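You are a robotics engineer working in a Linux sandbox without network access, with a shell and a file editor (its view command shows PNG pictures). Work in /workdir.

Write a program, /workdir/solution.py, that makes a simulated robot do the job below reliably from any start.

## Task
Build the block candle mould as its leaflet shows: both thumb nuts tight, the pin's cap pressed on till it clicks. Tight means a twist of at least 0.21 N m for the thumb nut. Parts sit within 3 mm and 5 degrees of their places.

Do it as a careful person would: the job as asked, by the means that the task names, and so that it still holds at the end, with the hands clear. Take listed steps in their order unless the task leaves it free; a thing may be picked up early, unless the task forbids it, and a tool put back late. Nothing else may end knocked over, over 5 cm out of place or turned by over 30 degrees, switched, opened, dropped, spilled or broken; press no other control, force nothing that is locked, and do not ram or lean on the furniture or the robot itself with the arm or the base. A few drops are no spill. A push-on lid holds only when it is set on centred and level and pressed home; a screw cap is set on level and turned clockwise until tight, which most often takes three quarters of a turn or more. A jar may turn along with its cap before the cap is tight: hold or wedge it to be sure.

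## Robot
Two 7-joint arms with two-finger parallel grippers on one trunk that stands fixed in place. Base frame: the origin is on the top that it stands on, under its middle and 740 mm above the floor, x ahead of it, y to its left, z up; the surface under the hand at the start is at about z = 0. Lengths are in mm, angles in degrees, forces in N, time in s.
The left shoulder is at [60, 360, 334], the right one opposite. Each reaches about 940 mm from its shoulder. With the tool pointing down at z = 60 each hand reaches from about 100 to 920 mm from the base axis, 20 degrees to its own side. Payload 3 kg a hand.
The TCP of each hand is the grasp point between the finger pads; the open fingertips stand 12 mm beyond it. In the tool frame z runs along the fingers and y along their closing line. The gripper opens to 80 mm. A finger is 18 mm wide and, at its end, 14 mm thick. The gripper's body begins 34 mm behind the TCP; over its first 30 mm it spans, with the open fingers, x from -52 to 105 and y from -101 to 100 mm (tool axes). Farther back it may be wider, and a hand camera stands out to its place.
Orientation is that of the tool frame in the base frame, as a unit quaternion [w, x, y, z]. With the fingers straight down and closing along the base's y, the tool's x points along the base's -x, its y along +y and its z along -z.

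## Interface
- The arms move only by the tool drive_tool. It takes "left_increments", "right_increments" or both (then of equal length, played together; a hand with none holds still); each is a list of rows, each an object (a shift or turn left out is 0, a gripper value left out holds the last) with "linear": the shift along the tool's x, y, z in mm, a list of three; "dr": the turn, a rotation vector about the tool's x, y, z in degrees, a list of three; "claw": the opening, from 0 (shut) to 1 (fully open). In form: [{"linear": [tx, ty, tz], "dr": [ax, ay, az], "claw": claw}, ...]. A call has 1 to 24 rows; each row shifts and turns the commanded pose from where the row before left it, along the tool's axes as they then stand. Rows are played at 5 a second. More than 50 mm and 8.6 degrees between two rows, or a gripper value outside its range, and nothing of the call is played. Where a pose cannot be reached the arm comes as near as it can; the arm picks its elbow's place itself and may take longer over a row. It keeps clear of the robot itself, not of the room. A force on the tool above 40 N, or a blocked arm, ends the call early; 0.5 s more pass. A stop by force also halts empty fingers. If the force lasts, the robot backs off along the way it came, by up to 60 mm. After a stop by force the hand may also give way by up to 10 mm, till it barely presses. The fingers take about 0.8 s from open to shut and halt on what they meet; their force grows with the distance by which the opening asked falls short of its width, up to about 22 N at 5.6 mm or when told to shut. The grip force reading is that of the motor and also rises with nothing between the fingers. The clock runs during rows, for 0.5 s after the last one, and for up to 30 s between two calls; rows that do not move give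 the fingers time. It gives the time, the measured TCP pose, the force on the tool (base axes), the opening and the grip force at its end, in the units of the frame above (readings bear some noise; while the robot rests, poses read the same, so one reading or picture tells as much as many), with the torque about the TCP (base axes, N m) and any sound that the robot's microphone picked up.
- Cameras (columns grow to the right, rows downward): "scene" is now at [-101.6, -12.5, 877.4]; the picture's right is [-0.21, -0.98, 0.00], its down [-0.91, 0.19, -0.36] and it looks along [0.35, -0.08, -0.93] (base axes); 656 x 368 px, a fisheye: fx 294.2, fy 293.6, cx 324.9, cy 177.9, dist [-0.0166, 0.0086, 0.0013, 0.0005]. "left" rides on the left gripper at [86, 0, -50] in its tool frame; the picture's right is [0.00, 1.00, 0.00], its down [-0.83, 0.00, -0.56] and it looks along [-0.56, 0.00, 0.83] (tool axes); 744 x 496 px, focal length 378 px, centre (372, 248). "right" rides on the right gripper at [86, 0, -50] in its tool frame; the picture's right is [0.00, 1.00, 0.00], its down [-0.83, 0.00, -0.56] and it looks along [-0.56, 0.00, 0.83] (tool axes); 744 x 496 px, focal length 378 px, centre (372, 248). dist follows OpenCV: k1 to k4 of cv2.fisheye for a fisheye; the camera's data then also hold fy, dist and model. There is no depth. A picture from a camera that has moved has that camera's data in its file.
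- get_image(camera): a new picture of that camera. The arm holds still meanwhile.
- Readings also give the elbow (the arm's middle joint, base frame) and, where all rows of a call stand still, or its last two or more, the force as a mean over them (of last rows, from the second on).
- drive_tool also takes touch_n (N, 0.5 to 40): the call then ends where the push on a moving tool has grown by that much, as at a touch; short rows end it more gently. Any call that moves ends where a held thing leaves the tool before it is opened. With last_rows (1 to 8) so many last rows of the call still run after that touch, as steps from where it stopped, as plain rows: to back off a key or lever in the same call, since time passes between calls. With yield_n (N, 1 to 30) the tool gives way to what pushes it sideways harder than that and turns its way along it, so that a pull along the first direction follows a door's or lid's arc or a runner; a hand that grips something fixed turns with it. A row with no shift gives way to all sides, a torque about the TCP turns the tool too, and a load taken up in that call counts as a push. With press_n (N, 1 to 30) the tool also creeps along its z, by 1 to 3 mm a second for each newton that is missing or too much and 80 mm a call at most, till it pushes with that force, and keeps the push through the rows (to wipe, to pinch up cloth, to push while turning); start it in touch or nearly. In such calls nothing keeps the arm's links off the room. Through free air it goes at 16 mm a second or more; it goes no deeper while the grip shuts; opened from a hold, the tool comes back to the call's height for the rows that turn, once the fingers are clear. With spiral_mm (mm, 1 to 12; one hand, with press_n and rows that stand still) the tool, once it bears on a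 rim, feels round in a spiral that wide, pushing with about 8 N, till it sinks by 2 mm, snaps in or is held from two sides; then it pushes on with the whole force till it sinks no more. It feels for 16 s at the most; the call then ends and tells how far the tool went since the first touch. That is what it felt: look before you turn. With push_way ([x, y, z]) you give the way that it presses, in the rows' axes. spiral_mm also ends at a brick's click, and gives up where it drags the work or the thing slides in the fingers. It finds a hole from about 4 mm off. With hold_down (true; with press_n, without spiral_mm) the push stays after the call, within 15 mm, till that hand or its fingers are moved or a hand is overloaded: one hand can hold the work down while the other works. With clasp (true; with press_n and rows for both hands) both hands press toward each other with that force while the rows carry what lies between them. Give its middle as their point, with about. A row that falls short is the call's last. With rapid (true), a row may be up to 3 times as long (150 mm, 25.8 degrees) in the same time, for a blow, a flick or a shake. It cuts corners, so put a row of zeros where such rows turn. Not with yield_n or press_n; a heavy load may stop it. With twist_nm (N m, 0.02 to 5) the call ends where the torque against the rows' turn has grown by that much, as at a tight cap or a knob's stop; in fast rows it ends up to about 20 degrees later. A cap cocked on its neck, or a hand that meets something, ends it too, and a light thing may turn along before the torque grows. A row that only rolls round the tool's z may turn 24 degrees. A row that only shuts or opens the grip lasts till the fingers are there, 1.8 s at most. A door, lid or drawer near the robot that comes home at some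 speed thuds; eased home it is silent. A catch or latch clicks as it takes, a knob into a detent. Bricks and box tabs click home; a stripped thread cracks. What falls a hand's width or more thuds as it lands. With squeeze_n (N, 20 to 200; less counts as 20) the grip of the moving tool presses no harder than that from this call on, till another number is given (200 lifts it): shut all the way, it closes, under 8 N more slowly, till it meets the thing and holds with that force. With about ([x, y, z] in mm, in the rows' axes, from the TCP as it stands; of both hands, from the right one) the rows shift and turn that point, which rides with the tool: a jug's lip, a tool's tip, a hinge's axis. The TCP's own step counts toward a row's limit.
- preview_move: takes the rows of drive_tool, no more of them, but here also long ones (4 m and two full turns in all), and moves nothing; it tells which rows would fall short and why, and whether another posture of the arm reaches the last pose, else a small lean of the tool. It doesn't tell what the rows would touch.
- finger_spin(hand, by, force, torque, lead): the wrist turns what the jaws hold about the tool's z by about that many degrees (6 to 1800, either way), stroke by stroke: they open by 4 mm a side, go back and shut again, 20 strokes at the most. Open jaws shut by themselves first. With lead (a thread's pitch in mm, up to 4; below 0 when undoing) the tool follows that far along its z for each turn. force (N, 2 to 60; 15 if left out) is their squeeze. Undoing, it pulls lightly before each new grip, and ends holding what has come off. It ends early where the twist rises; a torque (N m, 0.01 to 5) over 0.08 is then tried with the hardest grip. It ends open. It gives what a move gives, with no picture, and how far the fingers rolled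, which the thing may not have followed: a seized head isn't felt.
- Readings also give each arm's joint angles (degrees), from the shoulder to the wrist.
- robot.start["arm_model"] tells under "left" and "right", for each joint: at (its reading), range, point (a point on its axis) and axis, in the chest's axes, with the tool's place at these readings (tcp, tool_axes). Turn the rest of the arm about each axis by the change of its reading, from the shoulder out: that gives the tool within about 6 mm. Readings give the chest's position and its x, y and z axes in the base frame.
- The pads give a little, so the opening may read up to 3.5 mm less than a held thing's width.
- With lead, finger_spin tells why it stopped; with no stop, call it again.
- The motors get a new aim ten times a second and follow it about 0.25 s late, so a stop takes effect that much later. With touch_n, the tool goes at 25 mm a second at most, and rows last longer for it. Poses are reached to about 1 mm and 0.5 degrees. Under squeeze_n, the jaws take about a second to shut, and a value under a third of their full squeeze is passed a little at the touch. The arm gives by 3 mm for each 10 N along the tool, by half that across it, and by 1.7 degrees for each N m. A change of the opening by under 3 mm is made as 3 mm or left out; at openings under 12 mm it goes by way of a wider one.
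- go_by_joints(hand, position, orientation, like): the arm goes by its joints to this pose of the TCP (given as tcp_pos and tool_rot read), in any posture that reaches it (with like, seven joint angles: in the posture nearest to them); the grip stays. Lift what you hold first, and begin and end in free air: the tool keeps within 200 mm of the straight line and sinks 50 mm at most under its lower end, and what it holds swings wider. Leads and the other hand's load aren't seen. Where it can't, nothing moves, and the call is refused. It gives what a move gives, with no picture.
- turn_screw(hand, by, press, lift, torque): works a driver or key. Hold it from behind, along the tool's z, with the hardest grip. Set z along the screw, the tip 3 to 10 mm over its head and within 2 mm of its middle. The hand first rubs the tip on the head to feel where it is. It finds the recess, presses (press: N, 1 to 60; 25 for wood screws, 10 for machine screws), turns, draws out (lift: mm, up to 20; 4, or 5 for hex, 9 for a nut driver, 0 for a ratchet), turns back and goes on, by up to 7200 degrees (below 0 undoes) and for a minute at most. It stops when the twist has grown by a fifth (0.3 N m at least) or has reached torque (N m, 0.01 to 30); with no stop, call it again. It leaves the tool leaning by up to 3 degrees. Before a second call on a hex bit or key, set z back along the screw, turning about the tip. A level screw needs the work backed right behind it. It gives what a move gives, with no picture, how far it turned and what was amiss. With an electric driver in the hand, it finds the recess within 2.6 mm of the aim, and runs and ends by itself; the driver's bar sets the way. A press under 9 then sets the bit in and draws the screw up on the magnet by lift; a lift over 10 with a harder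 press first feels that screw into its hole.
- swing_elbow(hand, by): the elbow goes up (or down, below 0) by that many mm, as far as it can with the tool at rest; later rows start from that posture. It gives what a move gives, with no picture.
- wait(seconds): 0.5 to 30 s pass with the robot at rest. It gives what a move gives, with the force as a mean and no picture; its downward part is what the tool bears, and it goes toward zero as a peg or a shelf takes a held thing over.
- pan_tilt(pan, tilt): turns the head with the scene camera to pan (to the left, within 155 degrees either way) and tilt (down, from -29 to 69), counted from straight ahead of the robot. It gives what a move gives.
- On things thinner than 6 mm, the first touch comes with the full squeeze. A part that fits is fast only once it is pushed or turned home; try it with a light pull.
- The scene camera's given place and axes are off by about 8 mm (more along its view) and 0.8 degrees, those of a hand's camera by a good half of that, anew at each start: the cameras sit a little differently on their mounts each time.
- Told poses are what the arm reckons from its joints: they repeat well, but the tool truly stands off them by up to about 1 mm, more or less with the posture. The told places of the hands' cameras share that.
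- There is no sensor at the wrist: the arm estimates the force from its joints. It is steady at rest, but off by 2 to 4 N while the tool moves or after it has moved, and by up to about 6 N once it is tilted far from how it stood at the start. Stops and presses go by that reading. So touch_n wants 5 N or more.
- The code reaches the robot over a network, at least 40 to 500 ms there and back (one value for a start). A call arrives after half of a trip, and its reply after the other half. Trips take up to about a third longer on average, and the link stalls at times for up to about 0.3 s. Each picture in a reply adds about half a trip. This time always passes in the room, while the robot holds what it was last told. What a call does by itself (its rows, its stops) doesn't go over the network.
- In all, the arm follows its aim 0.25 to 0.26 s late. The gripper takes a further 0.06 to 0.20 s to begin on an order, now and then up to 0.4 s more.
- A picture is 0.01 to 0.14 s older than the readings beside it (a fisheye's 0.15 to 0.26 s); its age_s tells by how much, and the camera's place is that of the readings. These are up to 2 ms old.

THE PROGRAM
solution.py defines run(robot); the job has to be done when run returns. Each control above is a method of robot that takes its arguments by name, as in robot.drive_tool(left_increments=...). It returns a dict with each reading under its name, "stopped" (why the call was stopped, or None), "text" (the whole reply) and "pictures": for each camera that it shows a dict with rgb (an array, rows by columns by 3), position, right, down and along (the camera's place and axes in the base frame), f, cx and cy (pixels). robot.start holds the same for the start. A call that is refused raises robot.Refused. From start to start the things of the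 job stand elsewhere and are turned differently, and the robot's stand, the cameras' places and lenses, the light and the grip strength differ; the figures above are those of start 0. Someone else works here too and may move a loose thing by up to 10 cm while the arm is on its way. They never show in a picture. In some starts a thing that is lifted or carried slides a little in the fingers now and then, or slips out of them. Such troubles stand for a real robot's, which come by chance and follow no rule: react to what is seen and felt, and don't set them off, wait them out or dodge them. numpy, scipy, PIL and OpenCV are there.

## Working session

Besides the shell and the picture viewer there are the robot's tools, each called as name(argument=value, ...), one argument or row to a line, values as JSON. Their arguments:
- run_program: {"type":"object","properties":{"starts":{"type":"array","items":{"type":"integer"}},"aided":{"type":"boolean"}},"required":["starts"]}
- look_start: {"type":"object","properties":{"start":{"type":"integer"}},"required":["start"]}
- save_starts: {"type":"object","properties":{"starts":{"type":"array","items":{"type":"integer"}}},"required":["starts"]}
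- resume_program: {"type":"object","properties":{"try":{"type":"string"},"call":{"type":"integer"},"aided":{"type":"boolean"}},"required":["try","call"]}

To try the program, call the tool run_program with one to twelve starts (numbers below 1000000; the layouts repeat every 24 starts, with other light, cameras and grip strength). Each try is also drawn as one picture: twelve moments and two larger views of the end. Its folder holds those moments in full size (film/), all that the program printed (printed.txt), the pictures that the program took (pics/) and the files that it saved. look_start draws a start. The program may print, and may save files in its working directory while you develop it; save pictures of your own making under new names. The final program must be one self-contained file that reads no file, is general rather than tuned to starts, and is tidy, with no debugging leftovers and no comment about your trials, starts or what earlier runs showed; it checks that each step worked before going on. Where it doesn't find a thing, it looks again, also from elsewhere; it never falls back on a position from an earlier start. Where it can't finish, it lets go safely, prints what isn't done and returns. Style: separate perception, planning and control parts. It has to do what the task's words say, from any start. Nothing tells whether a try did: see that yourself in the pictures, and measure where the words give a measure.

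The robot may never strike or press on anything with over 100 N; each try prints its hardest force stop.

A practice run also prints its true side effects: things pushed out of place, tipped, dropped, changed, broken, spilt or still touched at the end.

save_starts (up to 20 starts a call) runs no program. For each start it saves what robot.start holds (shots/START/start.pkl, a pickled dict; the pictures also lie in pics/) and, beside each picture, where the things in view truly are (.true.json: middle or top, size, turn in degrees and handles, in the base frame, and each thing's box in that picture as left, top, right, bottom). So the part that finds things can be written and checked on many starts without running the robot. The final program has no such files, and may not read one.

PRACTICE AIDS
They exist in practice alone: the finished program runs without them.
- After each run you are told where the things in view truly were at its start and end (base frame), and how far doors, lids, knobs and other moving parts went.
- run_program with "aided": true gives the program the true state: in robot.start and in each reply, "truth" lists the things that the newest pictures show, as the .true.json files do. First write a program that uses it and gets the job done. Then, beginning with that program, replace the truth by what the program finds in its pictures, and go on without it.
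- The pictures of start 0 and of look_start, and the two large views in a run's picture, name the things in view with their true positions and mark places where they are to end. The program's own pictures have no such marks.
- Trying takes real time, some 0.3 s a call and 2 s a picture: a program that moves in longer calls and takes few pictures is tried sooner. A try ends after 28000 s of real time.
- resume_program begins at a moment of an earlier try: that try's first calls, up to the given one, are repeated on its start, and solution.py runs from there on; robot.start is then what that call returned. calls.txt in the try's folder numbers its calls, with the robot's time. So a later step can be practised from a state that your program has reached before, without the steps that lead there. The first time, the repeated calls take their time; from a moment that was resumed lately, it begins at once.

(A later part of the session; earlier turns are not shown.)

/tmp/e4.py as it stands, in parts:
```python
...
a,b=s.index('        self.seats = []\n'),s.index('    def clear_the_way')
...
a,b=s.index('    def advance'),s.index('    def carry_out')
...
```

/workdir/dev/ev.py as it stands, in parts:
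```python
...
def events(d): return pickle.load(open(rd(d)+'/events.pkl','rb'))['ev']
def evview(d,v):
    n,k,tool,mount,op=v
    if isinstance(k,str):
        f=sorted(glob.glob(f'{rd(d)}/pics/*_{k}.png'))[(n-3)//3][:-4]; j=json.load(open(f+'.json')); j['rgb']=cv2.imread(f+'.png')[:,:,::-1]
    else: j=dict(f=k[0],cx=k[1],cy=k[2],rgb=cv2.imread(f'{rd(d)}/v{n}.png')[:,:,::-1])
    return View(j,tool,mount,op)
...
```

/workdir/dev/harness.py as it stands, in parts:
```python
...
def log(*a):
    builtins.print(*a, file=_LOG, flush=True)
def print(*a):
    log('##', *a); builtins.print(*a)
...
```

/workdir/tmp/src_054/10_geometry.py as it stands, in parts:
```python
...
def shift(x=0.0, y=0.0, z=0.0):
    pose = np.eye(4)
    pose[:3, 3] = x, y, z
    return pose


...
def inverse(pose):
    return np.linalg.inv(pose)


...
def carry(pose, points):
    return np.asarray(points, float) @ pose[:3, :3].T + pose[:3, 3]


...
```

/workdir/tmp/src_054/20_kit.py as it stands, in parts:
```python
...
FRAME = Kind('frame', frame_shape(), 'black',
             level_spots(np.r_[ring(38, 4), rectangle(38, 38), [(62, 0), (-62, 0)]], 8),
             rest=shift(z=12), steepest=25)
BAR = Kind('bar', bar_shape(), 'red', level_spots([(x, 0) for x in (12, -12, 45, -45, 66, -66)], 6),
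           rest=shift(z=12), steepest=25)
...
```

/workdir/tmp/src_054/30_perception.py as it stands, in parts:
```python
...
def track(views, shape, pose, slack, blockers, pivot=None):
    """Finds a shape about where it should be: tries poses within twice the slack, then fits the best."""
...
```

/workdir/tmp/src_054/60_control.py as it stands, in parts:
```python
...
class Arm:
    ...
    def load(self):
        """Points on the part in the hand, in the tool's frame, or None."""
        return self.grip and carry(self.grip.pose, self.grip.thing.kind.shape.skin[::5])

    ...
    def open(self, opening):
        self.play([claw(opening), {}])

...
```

```bash
cd /workdir && python3 - <<'EOF'
import pickle,re,glob
for d in sorted(glob.glob('runs/056*')+glob.glob('runs/048*')):
    T=pickle.load(open(d+'/events.pkl','rb'))['truth']
    out=[];call=0;on=False;strokes=0
    def at(nm,c):
        ns=[n for n,t in T if t['name']==nm and n<=c]
        return [tuple(map(int,t['foot_top_z'])) for n,t in T if t['name']==nm and n==ns[-1] and t['foot_top_z'][0]>100] if ns else None
    cur=None
    for l in open(d+'/log.txt'):
        m=re.match(r'(\d+) ',l)
        if m: call=int(m[1])
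        if l.startswith('MOVE '): cur=l.split()[1]
        if l.startswith('  stroke'): strokes+=1
        if l.startswith('  sits') and cur in('bar','nut'): out.append(f"{cur}{at('centring bar',call)}"+(l.split('[')[1].split()[2] if cur=='bar' else ''))
        if l.startswith('  gauge'): out.append(f"s{strokes} g{l.split()[1]} b{at('centring bar',call)} n{[n[0] for n in at('thumb nut',call)]}"); strokes=0
    print(d[5:],' | '.join(out).replace('[(','').replace(')]','').replace(', ','-'))
EOF
```

```text
048_start217 bar117-1250.55 | nut117-125 | s0 g8.25 b117-125 n[131] | s51 g2.61 b117-125 n[125] | s0 g2.91 b117-125 n[125] | s19 g1.71 b117-125 n[125] | s12 g0.72 b117-125 n[125] | nut117-125 | s0 g9.33 b117-125 n[125-131] | s58 g2.31 b117-125 n[125-125] | s0 g3.39 b117-125 n[125-125] | s24 g3.04 b117-125 n[125-125] | s0 g3.54 b117-125 n[125-125] | s23 g3.17 b117-125 n[125-125] | s0 g3.06 b117-125 n[125-125] | s20 g2.32 b117-125 n[125-125] | s0 g3.08 b117-125 n[125-125] | s20 g1.45 b117-125 n[125-125]
048_start218 bar117-1270.48 | nut117-127 | s0 g6.77 b117-127 n[131] | s43 g2.45 b117-125 n[125] | s0 g0.15 b117-125 n[125] | s6 g0.33 b117-125 n[125] | nut117-125 | s0 g7.0 b117-125 n[131-125] | s44 g1.33 b117-125 n[125-125]
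048_start220 nut[] | bar119-1270.63 | nut119-127 | s0 g6.62 b119-127 n[131] | s42 g0.85 b117-125 n[125] | nut117-125 | s0 g5.55 b117-125 n[131] | s49 g0.38 b117-125 n[125-125]
048_start223 bar117-125-0.25 | nut117-125 | s0 g6.36 b117-125 n[131] | s42 g0.88 b117-125 n[125]
048_start226 bar117-125-0.3 | nut117-125 | s0 g6.22 b117-125 n[131] | s44 g0.86 b117-125 n[125] | nut117-125 | s0 g6.44 b117-125 n[131] | s42 g1.24 b117-125 n[125]
048_start227 bar117-1270.18 | nut117-127 | s0 g7.12 b117-127 n[131] | s43 g-3.68 b117-125 n[125] | nut117-125 | s0 g6.92 b117-125 n[131] | s43 g0.8 b117-125 n[125]
048_start230 bar117-1250.24 | nut117-125 | s0 g6.3 b117-125 n[131] | s42 g0.33 b117-125 n[125] | nut117-125 | s0 g6.87 b117-125 n[131-125] | s42 g0.44 b117-125 n[125-125] | s6 g0.57 b117-125 n[125-125]
048_start231 
048_start232 bar117-1250.34 | nut117-125 | s0 g6.52 b117-125 n[131] | s42 g1.58 b117-125 n[125] | nut117-125 | s0 g6.32 b117-125 n[125-131] | s41 g1.37 b117-125 n[125-125]
048_start235 bar117-1250.01 | nut117-125 | s0 g6.54 b117-125 n[131] | s41 g1.35 b117-125 n[125]
048_start236 nut[] | bar117-1250.13 | nut117-125 | s0 g5.96 b117-125 n[131] | s46 g0.62 b117-125 n[125] | nut117-125 | s0 g6.5 b117-125 n[131] | s42 g0.28 b117-125 n[125]
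048_start238 bar117-1250.16 | nut117-125 | s0 g6.16 b117-125 n[131] | s41 g0.28 b117-125 n[125] | nut117-125 | s0 g7.1 b117-125 n[131-125] | s45 g1.19 b117-125 n[125-125]
056_start108 bar117-125-0. | nut117-125 | nut117-125 | s0 g7.02 b117-125 n[131-131] | s42 g0.73 b117-125 n[131-125] | s0 g6.65 b117-125 n[131-125] | s42 g1.05 b117-125 n[125-125]
056_start109 bar117-1250.13 | nut117-125 | nut117-125 | s0 g6.07 b117-125 n[131-131] | s42 g0.1 b117-125 n[125-131] | s0 g6.29 b117-125 n[125-131] | s42 g0.1 b117-125 n[125-125]
056_start110 bar117-1250.27 | nut117-125 | nut117-125 | s0 g6.04 b117-125 n[131-131] | s42 g0.12 b117-125 n[131-125] | s0 g6.12 b117-125 n[131-125] | s42 g-0.43 b117-125 n[125-125]
056_start111 bar117-125-0.3 | nut117-125 | nut117-125 | s0 g6.6 b117-125 n[131-131] | s52 g0.4 b117-125 n[131-125] | s0 g5.74 b117-125 n[131] | s44 g0.34 b117-125 n[125-125]
056_start112 bar117-1250.14 | nut117-125 | nut117-125 | s0 g6.69 b117-125 n[131-131] | s42 g0.83 b117-125 n[125-131] | s0 g6.67 b117-125 n[125-131] | s42 g1.07 b117-125 n[125-125]
056_start113 bar117-1270.13 | nut117-127 | nut117-127 | s0 g6.2 b117-127 n[131-131] | s43 g-0.1 b117-125 n[131-125] | s0 g7.3 b117-125 n[131-125] | s42 g1.54 b117-125 n[125-125]
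056_start114 nut[] | bar119-1270.61 | nut119-127 | nut119-127 | s0 g6.15 b119-127 n[131-131] | s42 g0.39 b117-125 n[125-131] | s0 g5.68 b117-125 n[125-131] | s42 g-0.48 b117-125 n[125-125]
056_start115 bar117-1250.26 | nut117-125 | nut117-125 | s0 g5.54 b117-125 n[131-131] | s42 g0.09 b117-125 n[125-131] | s0 g6.37 b117-125 n[125-131] | s42 g0.13 b117-125 n[125-125]
056_start116 nut[] | bar117-125-0.28 | nut117-125 | nut117-125 | s0 g5.86 b117-125 n[131] | s42 g0.62 b117-125 n[125] | s0 g6.0 b117-125 n[131] | s42 g0.32 b117-125 n[125-125]
056_start117 bar119-1270.76 | nut119-127 | nut119-127 | s0 g5.26 b119-127 n[131-131] | s30 g2.23 b119-127 n[131-127] | s0 g2.01 b119-127 n[131-127] | s10 g1.67 b119-127 n[131-127] | s0 g6.02 b119-127 n[131-127] | s34 g2.17 b119-127 n[127-127] | s0 g2.17 b119-127 n[127-127] | s19 g0.25 b117-127 n[125-127]
056_start118 bar117-1250.17 | nut117-125 | nut117-125 | s0 g6.26 b117-125 n[131-131] | s42 g0.46 b117-125 n[131-125] | s0 g6.2 b117-125 n[131-125] | s42 g0.42 b117-125 n[125-125]
056_start119 bar117-1250.09 | nut117-125 | nut117-125 | s0 g6.63 b117-125 n[131-131] | s41 g0.08 b117-125 n[125-131] | s0 g6.21 b117-125 n[125-131] | s42 g0.02 b117-125 n[125-125]
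```

```bash
cd /workdir && cat dev/ev.py | head -40; cat dev/env.py; grep -n "^def \|^class \|    def " src/30_perception.py; sed -n '/^def fit(/,/^def best_of/p' src/30_perception.py | head -150
```

```text
exec(open('/workdir/dev/env.py').read())
KINDS = {k.name: k for k in (BASE, RACK, REST, LEAFLET, PAD, PIN, POST, FLUTED_WALL, SMOOTH_WALL, FRAME, BAR, NUT, CAP)}
def rd(x): return x if '/' in x else sorted(glob.glob(f'/workdir/runs/{x}*'))[0]
def events(d): return pickle.load(open(rd(d)+'/events.pkl','rb'))['ev']
def evview(d,v):
    n,k,tool,mount,op=v
    if isinstance(k,str):
        f=sorted(glob.glob(f'{rd(d)}/pics/*_{k}.png'))[(n-3)//3][:-4]; j=json.load(open(f+'.json')); j['rgb']=cv2.imread(f+'.png')[:,:,::-1]
    else: j=dict(f=k[0],cx=k[1],cy=k[2],rgb=cv2.imread(f'{rd(d)}/v{n}.png')[:,:,::-1])
    return View(j,tool,mount,op)
if __name__=='__main__' and sys.argv[0].endswith('ev.py'):
    import os; os.system('rm -f /workdir/tmp/m.png')
    # ev.py run scale half  ids(a+b)...
    d=sys.argv[1]; E=events(d); sc=float(sys.argv[2]); h=int(sys.argv[3]); ims=[]
    for a in sys.argv[4:]:
        es=[E[int(i)] for i in a.split('+')]; v=evview(d,es[0]['views'][-1]); e=es[-1]
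        c=e['pose'][:3,3] if e['pivot'] is None else e['pivot'][:3,3]
        ims.append(draw(v,[(KINDS[x['name']].shape,x['pose']) for x in es],sc,(c,h) if h else None,e['blockers'] if len(es)==1 else ()))
    grid(ims,min(len(ims),max(1,int(1600//ims[0].shape[1]))))
import glob,pickle,time,json,sys
for f in sorted(glob.glob('/workdir/src/*.py')): exec(compile(open(f).read(),f,'exec'))
exec(open('/workdir/dev/lay.py').read())
np.set_printoptions(linewidth=200,suppress=True,precision=2)
def cam_of(p):
    T=np.eye(4); T[:3,:3]=Rotation.from_matrix(np.c_[p['right'],p['down'],p['along']]).as_matrix(); T[:3,3]=p['position']; return T
NOM=shift(86,0,-50); NOM[:3,:3]=np.array([[0,1,0],[-.829,0,-.559],[-.559,0,.829]]).T
def mkview(r,corr=np.zeros(6),opening=80):
    p=list(r['pictures'].values())[0]; return View(p,cam_of(p)@inverse(NOM),NOM@nudge(corr),opening)
def draw(view,items,scale=1,crop=None,blockers=(),gain=1.2):
    """items: (shape,pose); crop=(world point, half size px)"""
    if crop is None: M=np.array([[scale,0,(scale-1)/2],[0,scale,(scale-1)/2]],float); size=(int(744*scale),int(496*scale))
    else:
        c=view.pixels(np.array(crop[0],float)); h=crop[1]; M=np.array([[scale,0,-(c[0]-h)*scale],[0,scale,-(c[1]-h)*scale]]); size=(int(2*h*scale),)*2
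    im=cv2.warpAffine(np.clip(view.rgb[:,:,::-1]*gain,0,255).astype(np.uint8),M,size,flags=cv2.INTER_CUBIC)
    for (sh,pose),col in zip(items,itertools.cycle([(0,0,255),(0,255,0),(255,0,0),(0,255,255),(255,0,255)])):
        P,_=view.outline(sh,pose,blockers)
        for p in view.pixels(carry(pose,P))@M[:,:2].T+M[:,2]: cv2.circle(im,(int(p[0]*16),int(p[1]*16)),12,col,-1,cv2.LINE_AA,4)
    return np.ascontiguousarray(im[::-1,::-1])
def grid(ims,cols,out='/workdir/tmp/m.png'):
    h=max(i.shape[0] for i in ims); w=max(i.shape[1] for i in ims)
    ims=[cv2.copyMakeBorder(i,0,h-i.shape[0],0,w-i.shape[1],0) for i in ims]; ims+=[ims[0]*0]*(-len(ims)%cols)
    cv2.imwrite(out,np.vstack([np.hstack(ims[i:i+cols]) for i in range(0,len(ims),cols)]))
def log(*a): pass
20:class Sighting:
27:def best_of(sightings):
31:class View:
34:    def __init__(self, picture, tool, mount, opening, posture=None):
41:    def past(self, pose, solids):
48:    def camera(self):
52:    def eye(self):
55:    def pixels(self, points):
59:    def cells(self, points):
64:    def sample(self, image, points, shifts, ways=None):
80:    def _kept(self, key, make):
86:    def blind(self):
88:        def make():
100:    def painted(self, paint):
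102:        def make():
112:    def edge_maps(self, spread):
114:        def make():
128:    def sees(self, points, blockers):
140:    def edge_offsets(self, at, across, reach):
154:    def outline(self, shape, pose, blockers):
161:def fit(views, shape, start, pivot, slack, blockers=(), reaches=(4, 3, 2, 1.5, 1.5)):
163:    def placed(step):
188:class Template:
191:    def __init__(self, views, shape, pose, grain, blockers, count=80):
201:    def merit(self, pose, shifts):
210:def paint_merit(views, kind, pose, shifts=np.zeros((1, 3))):
216:def likely_poses(views, shape, trials, grain, blockers, span=50, count=80):
233:def lattice(step, *halves):
239:def track(views, shape, pose, slack, blockers, pivot=None):
257:def find_again(views, shape, pose, slack, wide_slack, blockers):
267:class Grip:
271:    def __init__(self, side, thing, hold, pose, opening):
279:    def hold(self):
284:    def watch(self, view):
297:    def slipped(self, view, steady):
313:        def worth(seen):
326:def calibration(views, poses, strays):
332:    def misses(steps):
337:    def weighed(steps):
346:def credit(views, kind, seen, share=0.0):
353:def fullest(kind, sightings):
361:def attitudes(kind, yaw, step, spin_step):
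372:class Ground:
376:    def __init__(self, middle, supports):
385:    def _cells(self, steps):
388:    def resting(self, shape, pose, shifts):
397:    def find(self, views, kind, shape, yaw, blockers):
419:class Table:
423:    def __init__(self, views):
442:    def room(self, points):
447:    def strangers(self, clutter):
454:    def find(self, kind, blockers, where=None, yaws=None):
476:    def _apartness(self, kind, pose, shifts=np.zeros((1, 3))):
def fit(views, shape, start, pivot, slack, blockers=(), reaches=(4, 3, 2, 1.5, 1.5)):
    """Draws a pose onto the pictures' edges. Slack is how far it may be off, in the pivot's axes."""
    def placed(step):
        return pivot @ nudge(step) @ inverse(pivot) @ start

    step, stiffness = np.zeros(6), 1 / np.square(slack)
    for reach in reaches:
        pose, rows = placed(step), [np.zeros((0, 8))]
        for view in views:
            points, ways = view.outline(shape, pose, blockers)
            if len(points):
                at = view.pixels(carry(pose, points))
                across = unit(view.pixels(carry(pose, points + 0.1 * ways)) - at)[:, ::-1] * [1, -1]
                slopes = [((view.pixels(carry(placed(step + small), points)) - at) * across).sum(axis=1)
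                          for small in np.eye(6) * 0.01]
                rows.append(np.c_[np.transpose(slopes) / 0.01, np.transpose(view.edge_offsets(at, across, reach))])
        rows = np.concatenate(rows)
        slopes, offsets, found, change = rows[:, :6], rows[:, 6], rows[:, 7] > 0, np.zeros(6)
        for _ in range(5):
            weights = found / (1 + ((offsets - slopes @ change) / max(0.35, reach / 4)) ** 2)
            change = np.linalg.solve(slopes.T * weights @ slopes + np.diag(stiffness),
                                     slopes.T * weights @ offsets - stiffness * step)
        step = step + change
    on_edge = found & (np.abs(offsets - slopes @ change) < 0.8)
    return Sighting(placed(step), on_edge.sum() / max(len(rows), 1), len(rows))


class Template:
    """Some of the edge points that pictures should show of a shape at one pose, for trying poses like it."""

    def __init__(self, views, shape, pose, grain, blockers, count=80):
        self.parts = []
        for view in views:
            points, ways = view.outline(shape, pose, blockers)
            if len(points):
                share = len(points) / len(shape.seen_from(carry(inverse(pose), view.eye))[0]) / len(views)
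                some = np.linspace(0, len(points) - 1, min(len(points), count)).astype(int)
                spread = int(np.clip(0.7 * grain * view.focal / np.linalg.norm(view.eye - pose[:3, 3]), 1, 6))
                self.parts.append((view, view.edge_maps(spread), points[some], ways[some], share))

    def merit(self, pose, shifts):
        """How well the points lie on the pictures' edges, for each shift that moves a pose."""
        merit = np.full(len(shifts), UNSEEN)
        for view, maps, points, ways, share in self.parts:
            clear = view.sample(maps, carry(pose, points), shifts, ways @ pose[:3, :3].T)
            merit += share * (clear.sum(axis=1) / (255 * len(points)) - UNSEEN)
        return merit


def paint_merit(views, kind, pose, shifts=np.zeros((1, 3))):
    """The share of a thing's spots that show its paint, when it is moved by each of the shifts."""
    spots = carry(pose, kind.spots)
    return np.mean([view.sample(view.painted(kind.paint), spots, shifts).mean(axis=1) for view in views], axis=0)


def likely_poses(views, shape, trials, grain, blockers, span=50, count=80):
    """Trials are pairs of a pose and shifts for it. Gives the best of every patch and lie, best first.

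    One template with a count of points serves for all the shifts within a span.
    """
    best = {}
    for pose, shifts in trials:
        groups = (shifts[:, :2] + span / 2) // span @ [1, 1000]
        for near in (shifts[groups == group] for group in np.unique(groups)):
            merit = Template(views, shape, shift(*near.mean(axis=0)) @ pose, grain, blockers, count).merit(pose, near)
            for k in np.argsort(-merit)[:6]:
                key = *((near[k, :2] + pose[:2, 3]) // 50), *np.round(1.4 * pose[:3, 2])
                if merit[k] > best.get(key, (-1,))[0]:
                    best[key] = merit[k], shift(*near[k]) @ pose
    return [pose for _, pose in sorted(best.values(), key=lambda pair: -pair[0])]


def lattice(step, *halves):
    """Points a step apart in a box around the origin."""
    axes = [np.arange(-(half // step), half // step + 1) * step for half in halves]
    return np.stack(np.meshgrid(*axes, indexing='ij'), -1).reshape(-1, len(halves)).astype(float)


def track(views, shape, pose, slack, blockers, pivot=None):
    """Finds a shape about where it should be: tries poses within twice the slack, then fits the best."""
    pivot = pose if pivot is None else pivot
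    corners = carry(inverse(pivot) @ pose, shape.corners)
    levers = np.radians([np.linalg.norm(np.delete(corners, axis, 1), axis=1).max() for axis in range(3)])
    spans = 2 * np.r_[slack[:3], levers * slack[3:]]
    grain = max(2.5 * np.linalg.norm(views[-1].eye - pose[:3, 3]) / views[-1].focal, spans.max() / 6.1)
    template = Template(views, shape, pose, grain, blockers)
    shifts, trials = lattice(grain, *spans[:3]) @ pivot[:3, :3].T, []
    for swing in lattice(grain, *spans[3:]):
        turned = pivot @ turn(*swing / levers) @ inverse(pivot) @ pose
        merit = template.merit(turned, shifts)
        merit -= 0.02 * (np.linalg.norm(shifts, axis=1) + np.linalg.norm(swing)) / spans.max()
        trials.append((merit.max(), shift(*shifts[merit.argmax()]) @ turned))
    starts = [pose, *(start for _, start in sorted(trials, key=lambda trial: -trial[0])[:2])]
    return best_of(fit(views, shape, start, pivot, slack, blockers, (6, 4, 3, 2, 1.5, 1.5)) for start in starts)


def find_again(views, shape, pose, slack, wide_slack, blockers):
    """Tracks a shape that should not have moved. Gives the sighting and whether it clearly did move."""
    steady = track(views, shape, pose, slack, blockers)
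    if steady.support < 0.85:
        moved = track(views, shape, pose, wide_slack, blockers)
        if moved.support > steady.support + 0.15:
            return moved, True
    return steady, False


class Grip:
    """A part in a hand, and what the hand's pictures show of how it sits there."""
    FIRM, SLID = (0.2, 0.6, 0.2, 0.5, 0.1, 0.5), (0.6, 0.6, 1, 0.5, 1.5, 0.5)  # slacks in the tool's axes

    def __init__(self, side, thing, hold, pose, opening):
        self.side, self.thing, self.planned, self.opening = side, thing, hold, opening
        squared = as_step(pose @ hold.pose) * [1, 0, 1, 0, 1, 0]  # the pads centre the part and square it up
        self.pose = self.anchor = nudge(squared) @ inverse(hold.pose)
        self.stops = 0  # how often the part has stopped above its place
        self.squash = np.diag([1, opening / hold.width if thing.kind is PAD else 1, 1, 1])

    @property
    def hold(self):
        if self.planned.rough or is_near(self.planned.pose, inverse(self.pose), 1.5, 1.5):
            return self.planned
        return Hold(inverse(self.pose), self.planned.width)

    def watch(self, view):
        """Fits the part to a picture of its hand. Gives the picture for looking past the part."""
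        shape, frame = self.thing.kind.shape, view.tool @ self.squash
        steady = track([view], shape, frame @ self.anchor, self.FIRM, (), view.tool)
        seen = self.slipped(view, steady) or steady
        if seen.support > 0.4:
            self.pose = inverse(frame) @ seen.pose
            self.pose[:3, :3] = Rotation.from_matrix(self.pose[:3, :3]).as_matrix()
            if seen is not steady:
                log('  SLID', as_step(self.pose @ inverse(self.anchor)))
                self.anchor = self.pose
        return view.past(view.tool @ self.pose, shape.solids)

    def slipped(self, view, steady):
        """A sighting of the part slid down or swung between the pads, if that fits a picture clearly better."""
        shape, hinge, skin = self.thing.kind.shape, view.tool[:3, 1], carry(self.anchor, self.thing.kind.shape.skin)
        down = unit(hinge[2] * hinge - UP + 0.01 * view.tool[:3, 2])
        depth = np.clip(14 - skin[np.abs(skin[:, 0]) < 12, 2].min(initial=4), 0, 26)
        steps = lattice(1, 4, 0, 26)
        steps = steps[(steps[:, 2] >= -7) & (steps[:, 2] <= depth)]
        shifts = steps @ [np.cross(hinge, down), hinge, down]
        oddness = 0.012 * np.abs(steps[:, 0]) + np.maximum(0.002 * steps[:, 2], -0.012 * steps[:, 2])
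        template, trials = Template([view], shape, shift(*down * depth / 3) @ steady.pose, 1.4, (), 160), []
        for swing in lattice(min(np.degrees(1.4 / np.linalg.norm(skin, axis=1).max()), 3), 32)[:, 0]:
            swung, odd = view.tool @ turn(y=swing) @ inverse(view.tool) @ steady.pose, oddness + 0.002 * abs(swing)
            merit = template.merit(swung, shifts) - odd
            trials += [(merit[k], np.r_[steps[k], swing / 2], shift(*shifts[k]) @ swung, odd[k])
```

```bash
cd /workdir && cat > tmp/barsee.py <<'EOF'
exec(open('/workdir/dev/ev.py').read().split("if __name__")[0])
import re
for d in sorted(glob.glob('/workdir/runs/0[45][0-9]*')):
    if d.split('/')[-1][:3] not in sys.argv[1:]: continue
    try: D=pickle.load(open(d+'/events.pkl','rb'))
    except Exception: continue
    E,T=D['ev'],D['truth']
    for i,e in enumerate(E):
        if e['name']=='bar' and len(e['views'])==2 and e['pivot'] is None and 116<e['prior'][2,3]<119 and e['views'][0][0]>e['views'][1][0] and e['slack'][2]<1:
            views=[evview(d,v) for v in e['views']]
            n=e['views'][0][0]; tr=[t for k,t in T if t['name']=='centring bar' and k<=n][-1]['foot_top_z']
            fr=[b for b in e['blockers'] if b[1] is FRAME.shape.solids or b[1].shape==FRAME.shape.solids.shape and np.allclose(b[1],FRAME.shape.solids)][0]
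            others=[b for b in e['blockers'] if b is not fr]
            sl=np.array([1,1,3,0.1,2,0.5])
            bar=track(views,BAR.shape,shift(z=0.7)@e['prior'],sl,e['blockers'])
            frame=track(views,FRAME.shape,fr[0],sl,others+[(bar.pose,BAR.shape.solids)])
            ends=carry(inverse(frame.pose)@bar.pose,[(-78,0,0),(78,0,0)])[:,2]-10
            ab=carry(bar.pose,[(-78,0,0),(78,0,0)])[:,2]-e['prior'][2,3]
            print(d[-12:],tr,'abs',ab.round(1),'rel',ends.round(1),round(bar.support,2),round(frame.support,2),'***' if tr[1]>125.5 else '',flush=True)
EOF
for r in 048 053 054 056; do (OMP_NUM_THREADS=1 timeout 500 python3 tmp/barsee.py $r > tmp/bs_$r.txt 2>&1 &) ; done; sleep 100; cat tmp/bs_*.txt | sort -k2,3; nproc
```

```text
048_start217 [117.0, 125.0] abs [2.6 3.2] rel [-0.1  0.9] 0.59 0.74 
048_start223 [117.0, 125.0] abs [-1.1 -0.3] rel [-0.3 -0.9] 0.88 0.75 
048_start226 [117.0, 125.0] abs [ 0.1 -1.3] rel [-0.1 -1.3] 0.9 0.71 
048_start230 [117.0, 125.0] abs [0.4 0.1] rel [0.7 0.8] 0.95 0.86 
048_start232 [117.0, 125.0] abs [0.2 1.1] rel [1.  1.3] 0.94 0.81 
048_start235 [117.0, 125.0] abs [0.9 0.1] rel [1.4 1. ] 0.92 0.82 
048_start236 [117.0, 125.0] abs [0.3 0.2] rel [0.6 0.7] 0.95 0.82 
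048_start238 [117.0, 125.0] abs [0.3 0.8] rel [1.  0.8] 0.93 0.83 
053_start223 [117.0, 125.0] abs [-0.5  0.2] rel [0.2 0.4] 0.95 0.85 
053_start231 [117.0, 125.0] abs [-0.3 -0.5] rel [ 0.3 -1.2] 0.94 0.85 
053_start235 [117.0, 125.0] abs [-0.2  0.3] rel [0.9 1.1] 0.95 0.8 
053_start235 [117.0, 125.0] abs [-0.8 -0. ] rel [-4.   1.9] 0.92 0.8 
053_start235 [117.0, 125.0] abs [0.7 0.3] rel [1.3 1.1] 0.95 0.84 
054_start223 [117.0, 125.0] abs [-0.2 -0.8] rel [ 0.6 -0.7] 0.97 0.78 
054_start223 [117.0, 125.0] abs [1.9 0.9] rel [2.6 1.9] 0.93 0.79 
054_start231 [117.0, 125.0] abs [-0.6 -0.9] rel [-0.  -1.7] 0.95 0.81 
054_start235 [117.0, 125.0] abs [0.8 0.1] rel [1.1 1. ] 0.94 0.82 
056_start108 [117.0, 125.0] abs [-0.1  0.7] rel [0.5 1.1] 0.93 0.86 
056_start109 [117.0, 125.0] abs [ 1.1 -0.1] rel [2.4 1.2] 0.91 0.77 
056_start110 [117.0, 125.0] abs [1.3 0.6] rel [2.5 1.5] 0.94 0.81 
056_start111 [117.0, 125.0] abs [-0.7 -0.9] rel [ 0.3 -0.8] 0.96 0.73 
056_start112 [117.0, 125.0] abs [-0.2  1.7] rel [1.3 2.3] 0.86 0.77 
056_start115 [117.0, 125.0] abs [1.4 0.4] rel [2.3 1.7] 0.9 0.77 
056_start116 [117.0, 125.0] abs [-0.4 -1.2] rel [ 0.3 -1.6] 0.95 0.82 
056_start118 [117.0, 125.0] abs [0.  0.8] rel [0.8 1.4] 0.94 0.81 
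056_start119 [117.0, 125.0] abs [-0.5  0.9] rel [-0.9  1.2] 0.95 0.88 
048_start218 [117.0, 127.0] abs [2.  0.6] rel [3.  1.1] 0.94 0.84 ***
048_start227 [117.0, 127.0] abs [0.3 1.5] rel [0.5 1.4] 0.96 0.88 ***
054_start217 [117.0, 127.0] abs [0.1 2. ] rel [-0.1  2.5] 0.96 0.86 ***
056_start113 [117.0, 127.0] abs [1.4 0.4] rel [0.4 0.6] 0.72 0.76 ***
048_start220 [119.0, 127.0] abs [2.2 1.8] rel [2.2 2.3] 0.72 0.81 ***
053_start223 [119.0, 127.0] abs [2.3 3.3] rel [3.4 3.3] 0.99 0.67 ***
053_start231 [119.0, 127.0] abs [1.2 1.9] rel [0.3 2.1] 0.94 0.76 ***
054_start217 [119.0, 127.0] abs [1.8 2.2] rel [1.4 2.5] 0.96 0.87 ***
054_start217 [119.0, 127.0] abs [2.5 2. ] rel [2.2 2.4] 0.82 0.88 ***
054_start231 [119.0, 127.0] abs [1.1 0.1] rel [1.9 0.2] 0.93 0.84 ***
054_start235 [119.0, 127.0] abs [2.7 1.7] rel [3.2 2.8] 0.98 0.72 ***
056_start114 [119.0, 127.0] abs [1.3 2.2] rel [2.8 2.8] 0.96 0.78 ***
056_start117 [119.0, 127.0] abs [1.2 4.4] rel [3.3 5.2] 0.93 0.73 ***
2
```

```bash
cd /workdir && python3 - <<'EOF'
import re,glob
for d in sorted(glob.glob('runs/056*')+glob.glob('runs/048*')):
    s=''
    for l in open(d+'/log.txt'):
        if l.startswith('  stroke'):
            w=l.split()
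            s+= ('.' if '{}' in l else ('T%s'%w[-1] if 'None' not in l else 'f'))
        if l.startswith('  gauge'): s+=' '
    print(d[5:],re.sub(r'\.{4,}',lambda m:f'({len(m[0])})',s))
EOF
grep -n "  stroke" -B2 runs/056_start110/log.txt | sed -n '85,115p' | cut -c1-150
```

```text
048_start217  (45)T0T28T27...  (13)T0T3T1... (6)T2T4T1...  (52)T56T9T8...  (16)fT22fT19T18...  (17)T23T19T19...  (14)T22T1T1...  (14)T21T21T22... 
048_start218  (37)T0T2T1...  T19T20T20...  (38)T31T32T31... 
048_start220  (36)T34T0T0...  (29)ffffffffffffffT19T20T20... 
048_start223  (34)ffT33T0T0... 
048_start226  (33)ffffT30T35fT1...  (35)fT20T23T28... 
048_start227  (39)T1T7T10.  (37)T12T12T13... 
048_start230  (34)ffT13T4T5...  (37)T1T0T0.. T1T1T0... 
048_start231 
048_start232  (35)fT1T5T3...  (34)fT58T7T0... 
048_start235  (35)T50T28T1... 
048_start236  (32)fffffffT60fT31T42...  (35)fT6T10T13... 
048_start238  (33)fT54fT22T20...  (39)T18T18T17... 
056_start108  (31)T6T44fffT39T10T39...  (31)fT24T43ffT20T29T0... 
056_start109  (29)fffffffT9T9T12...  (30)ffffffT23T1T0... 
056_start110  (29)fffffffT22T9T10...  (29)fffffffT13T16T16... 
056_start111  (31)fffffffT27fffT18ffT20fT24T22...  (27)ffffffT27ffffT18T18T20... 
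056_start112  (31)fffffT4T12T16...  (31)fffffT7T15T16... 
056_start113  (29)T15ffT38ffffT18T3T6...  (31)fffffT3T7T10... 
056_start114  (29)fffffffT4T7T5...  (26)ffffffffffT11T13T17... 
056_start115  (26)ffffffffffT7T10T12...  (31)T60ffffT4T6T10... 
056_start116  (27)fffffffffT10T1T1...  (28)fT41ffffffT18T0T9... 
056_start117  (24)T29T16T18...  (4)T8T7T7...  (28)T1T1T1...  (5)T46fffffffT30T3T10... 
056_start118  (30)ffffffT7T11T12...  (30)ffffffT19T10T14... 
056_start119  (31)ffffT58T7T11...  (30)ffffffT6T11T15... 
1181-685 1413s drive r 9  p [ 303.1 -159.   141.3] z [-0.08 -0.19] F [ 2.1  0.3 -0.7] M [-0.21  0.35  0.  ] w 35.9 [-30 -56  84 159  59  64 -66]  
1182-686 1416s drive r 9  p [ 302.9 -158.8  141.1] z [-0.2  -0.02] F [-0.8  2.5  0.2] M [-0.22  0.23  0.03] w 25.4 [-37 -60  83 158  68  76 -17]  
1183:  stroke {} None 25.4 3 60
1184-687 1419s drive r 9  p [ 302.8 -159.3  141.6] z [-0.08 -0.19] F [ 1.6 -0.6 -0.2] M [0.   0.27 0.07] w 35.4 [-30 -56  84 159  59  64 -66]  
1185-688 1422s drive r 9 {'twist_nm': 0.25} p [ 302.3 -158.8  141.3] z [-0.21 -0.02] F [-4.4  1.8  3.3] M [-0.27  0.15  0.01] w 26.9 [-37 -60  83 158 
1186:  stroke {'twist_nm': 0.25} None 26.9 6 60
1187-689 1425s drive r 9  p [ 303.2 -159.1  141.5] z [-0.08 -0.19] F [0.5 0.  1.5] M [-0.1   0.12  0.06] w 35.9 [-30 -56  84 159  59  64 -67]  
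1188-690 1428s drive r 9 {'twist_nm': 0.25} p [ 302.4 -158.7  141.1] z [-0.2  -0.02] F [0.1 1.  4.4] M [-0.12  0.36 -0.1 ] w 26.9 [-36 -60  83 158  68
1189:  stroke {'twist_nm': 0.25} None 26.9 5 60
1190-691 1431s drive r 9  p [ 302.6 -158.8  141.1] z [-0.08 -0.18] F [ 1.3  0.  -0.3] M [-0.03  0.21 -0.06] w 35.9 [-30 -56  84 159  59  64 -67]  
1191-692 1435s drive r 9 {'twist_nm': 0.25} p [ 302.3 -158.8  140.9] z [-0.2  -0.02] F [-0.5  0.3  0.9] M [ 0.03  0.58 -0.01] w 25.4 [-36 -60  83 158 
1192:  stroke {'twist_nm': 0.25} None 25.4 1 60
1193-693 1438s drive r 9  p [ 302.8 -158.8  141. ] z [-0.08 -0.19] F [ 1.1 -0.7  0.8] M [0.07 0.2  0.1 ] w 35.4 [-30 -56  84 159  59  64 -67]  
1194-694 1441s drive r 9 {'twist_nm': 0.25} p [ 302.6 -158.7  140.8] z [-0.2  -0.02] F [ 0.3  1.  -0.1] M [-0.05  0.14  0.06] w 26.9 [-37 -60  83 158 
1195:  stroke {'twist_nm': 0.25} None 26.9 1 60
1196-695 1444s drive r 9  p [ 302.7 -159.2  140.9] z [-0.08 -0.19] F [ 1.4  1.2 -0.1] M [-0.17  0.28  0.04] w 35.9 [-30 -56  84 159  59  65 -67]  
1197-696 1447s drive r 9 {'twist_nm': 0.25} p [ 302.2 -158.8  141.6] z [-0.2  -0.02] F [-3.6 -1.   3. ] M [ 0.11  0.2  -0.06] w 26.8 [-36 -60  83 158 
1198:  stroke {'twist_nm': 0.25} None 26.8 5 60
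1199-697 1450s drive r 9  p [ 302.8 -158.8  141.3] z [-0.08 -0.19] F [ 1.2  0.9 -0.6] M [-0.24  0.24  0.13] w 35.8 [-30 -56  84 159  59  65 -66]  
1200-698 1453s drive r 9 {'twist_nm': 0.25} p [ 302.5 -158.7  141.1] z [-0.2  -0.02] F [-2.   2.1  2.6] M [-0.22  0.11  0.05] w 25.3 [-37 -60  83 158 
1201:  stroke {'twist_nm': 0.25} None 25.3 4 60
1202-699 1457s drive r 9  p [ 303.7 -159.4  141.2] z [-0.08 -0.19] F [ 0.9 -0.5  0.3] M [0.   0.16 0.04] w 35.3 [-30 -56  84 159  59  64 -67]  
1203-700 1460s drive r 9 {'twist_nm': 0.25} p [ 302.4 -158.8  140.9] z [-0.21 -0.02] F [-2.5  0.2  1.4] M [ 0.11  0.29 -0.05] w 26.9 [-37 -60  83 158 
1204:  stroke {'twist_nm': 0.25} None 26.9 3 60
1205-701 1463s drive r 9  p [ 303.5 -158.9  141.3] z [-0.08 -0.19] F [0.4 0.2 0.6] M [-0.05  0.07  0.12] w 35.9 [-30 -57  84 159  60  65 -67]  
1206-702 1466s drive r 9 {'twist_nm': 0.25} p [ 302.7 -158.6  140.7] z [-0.14 -0.14] F [2.1 0.7 0.7] M [-0.06  0.32 -0.18] w 26.9 [-33 -57  84 158  61
1207:  stroke {'twist_nm': 0.25} stopped in row 5 (right hand): the torque grew by the amount asked; the commanded pose is now the measured one 26.9 2
1208-703 1468s drive r 4  p [ 302.8 -159.   140.9] z [-0.08 -0.18] F [ 1.   0.4 -0.1] M [-0.02  0.23  0.02] w 35.8   
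1209-704 1470s drive r 9 {'twist_nm': 0.25} p [ 302.4 -158.8  140.8] z [-0.11 -0.17] F [ 2.6  1.5 -0.1] M [ 0.06  0.65 -0.2 ] w 25.3 [-31 -57  84 159 
1210:  stroke {'twist_nm': 0.25} stopped in row 4 (right hand): the torque grew by the amount asked; the commanded pose is now the measured one 25.3 3
1211-705 1471s drive r 3  p [ 302.1 -159.8  142.1] z [-0.08 -0.19] F [0.6 0.1 0.5] M [0.04 0.2  0.03] w 35.3   
```

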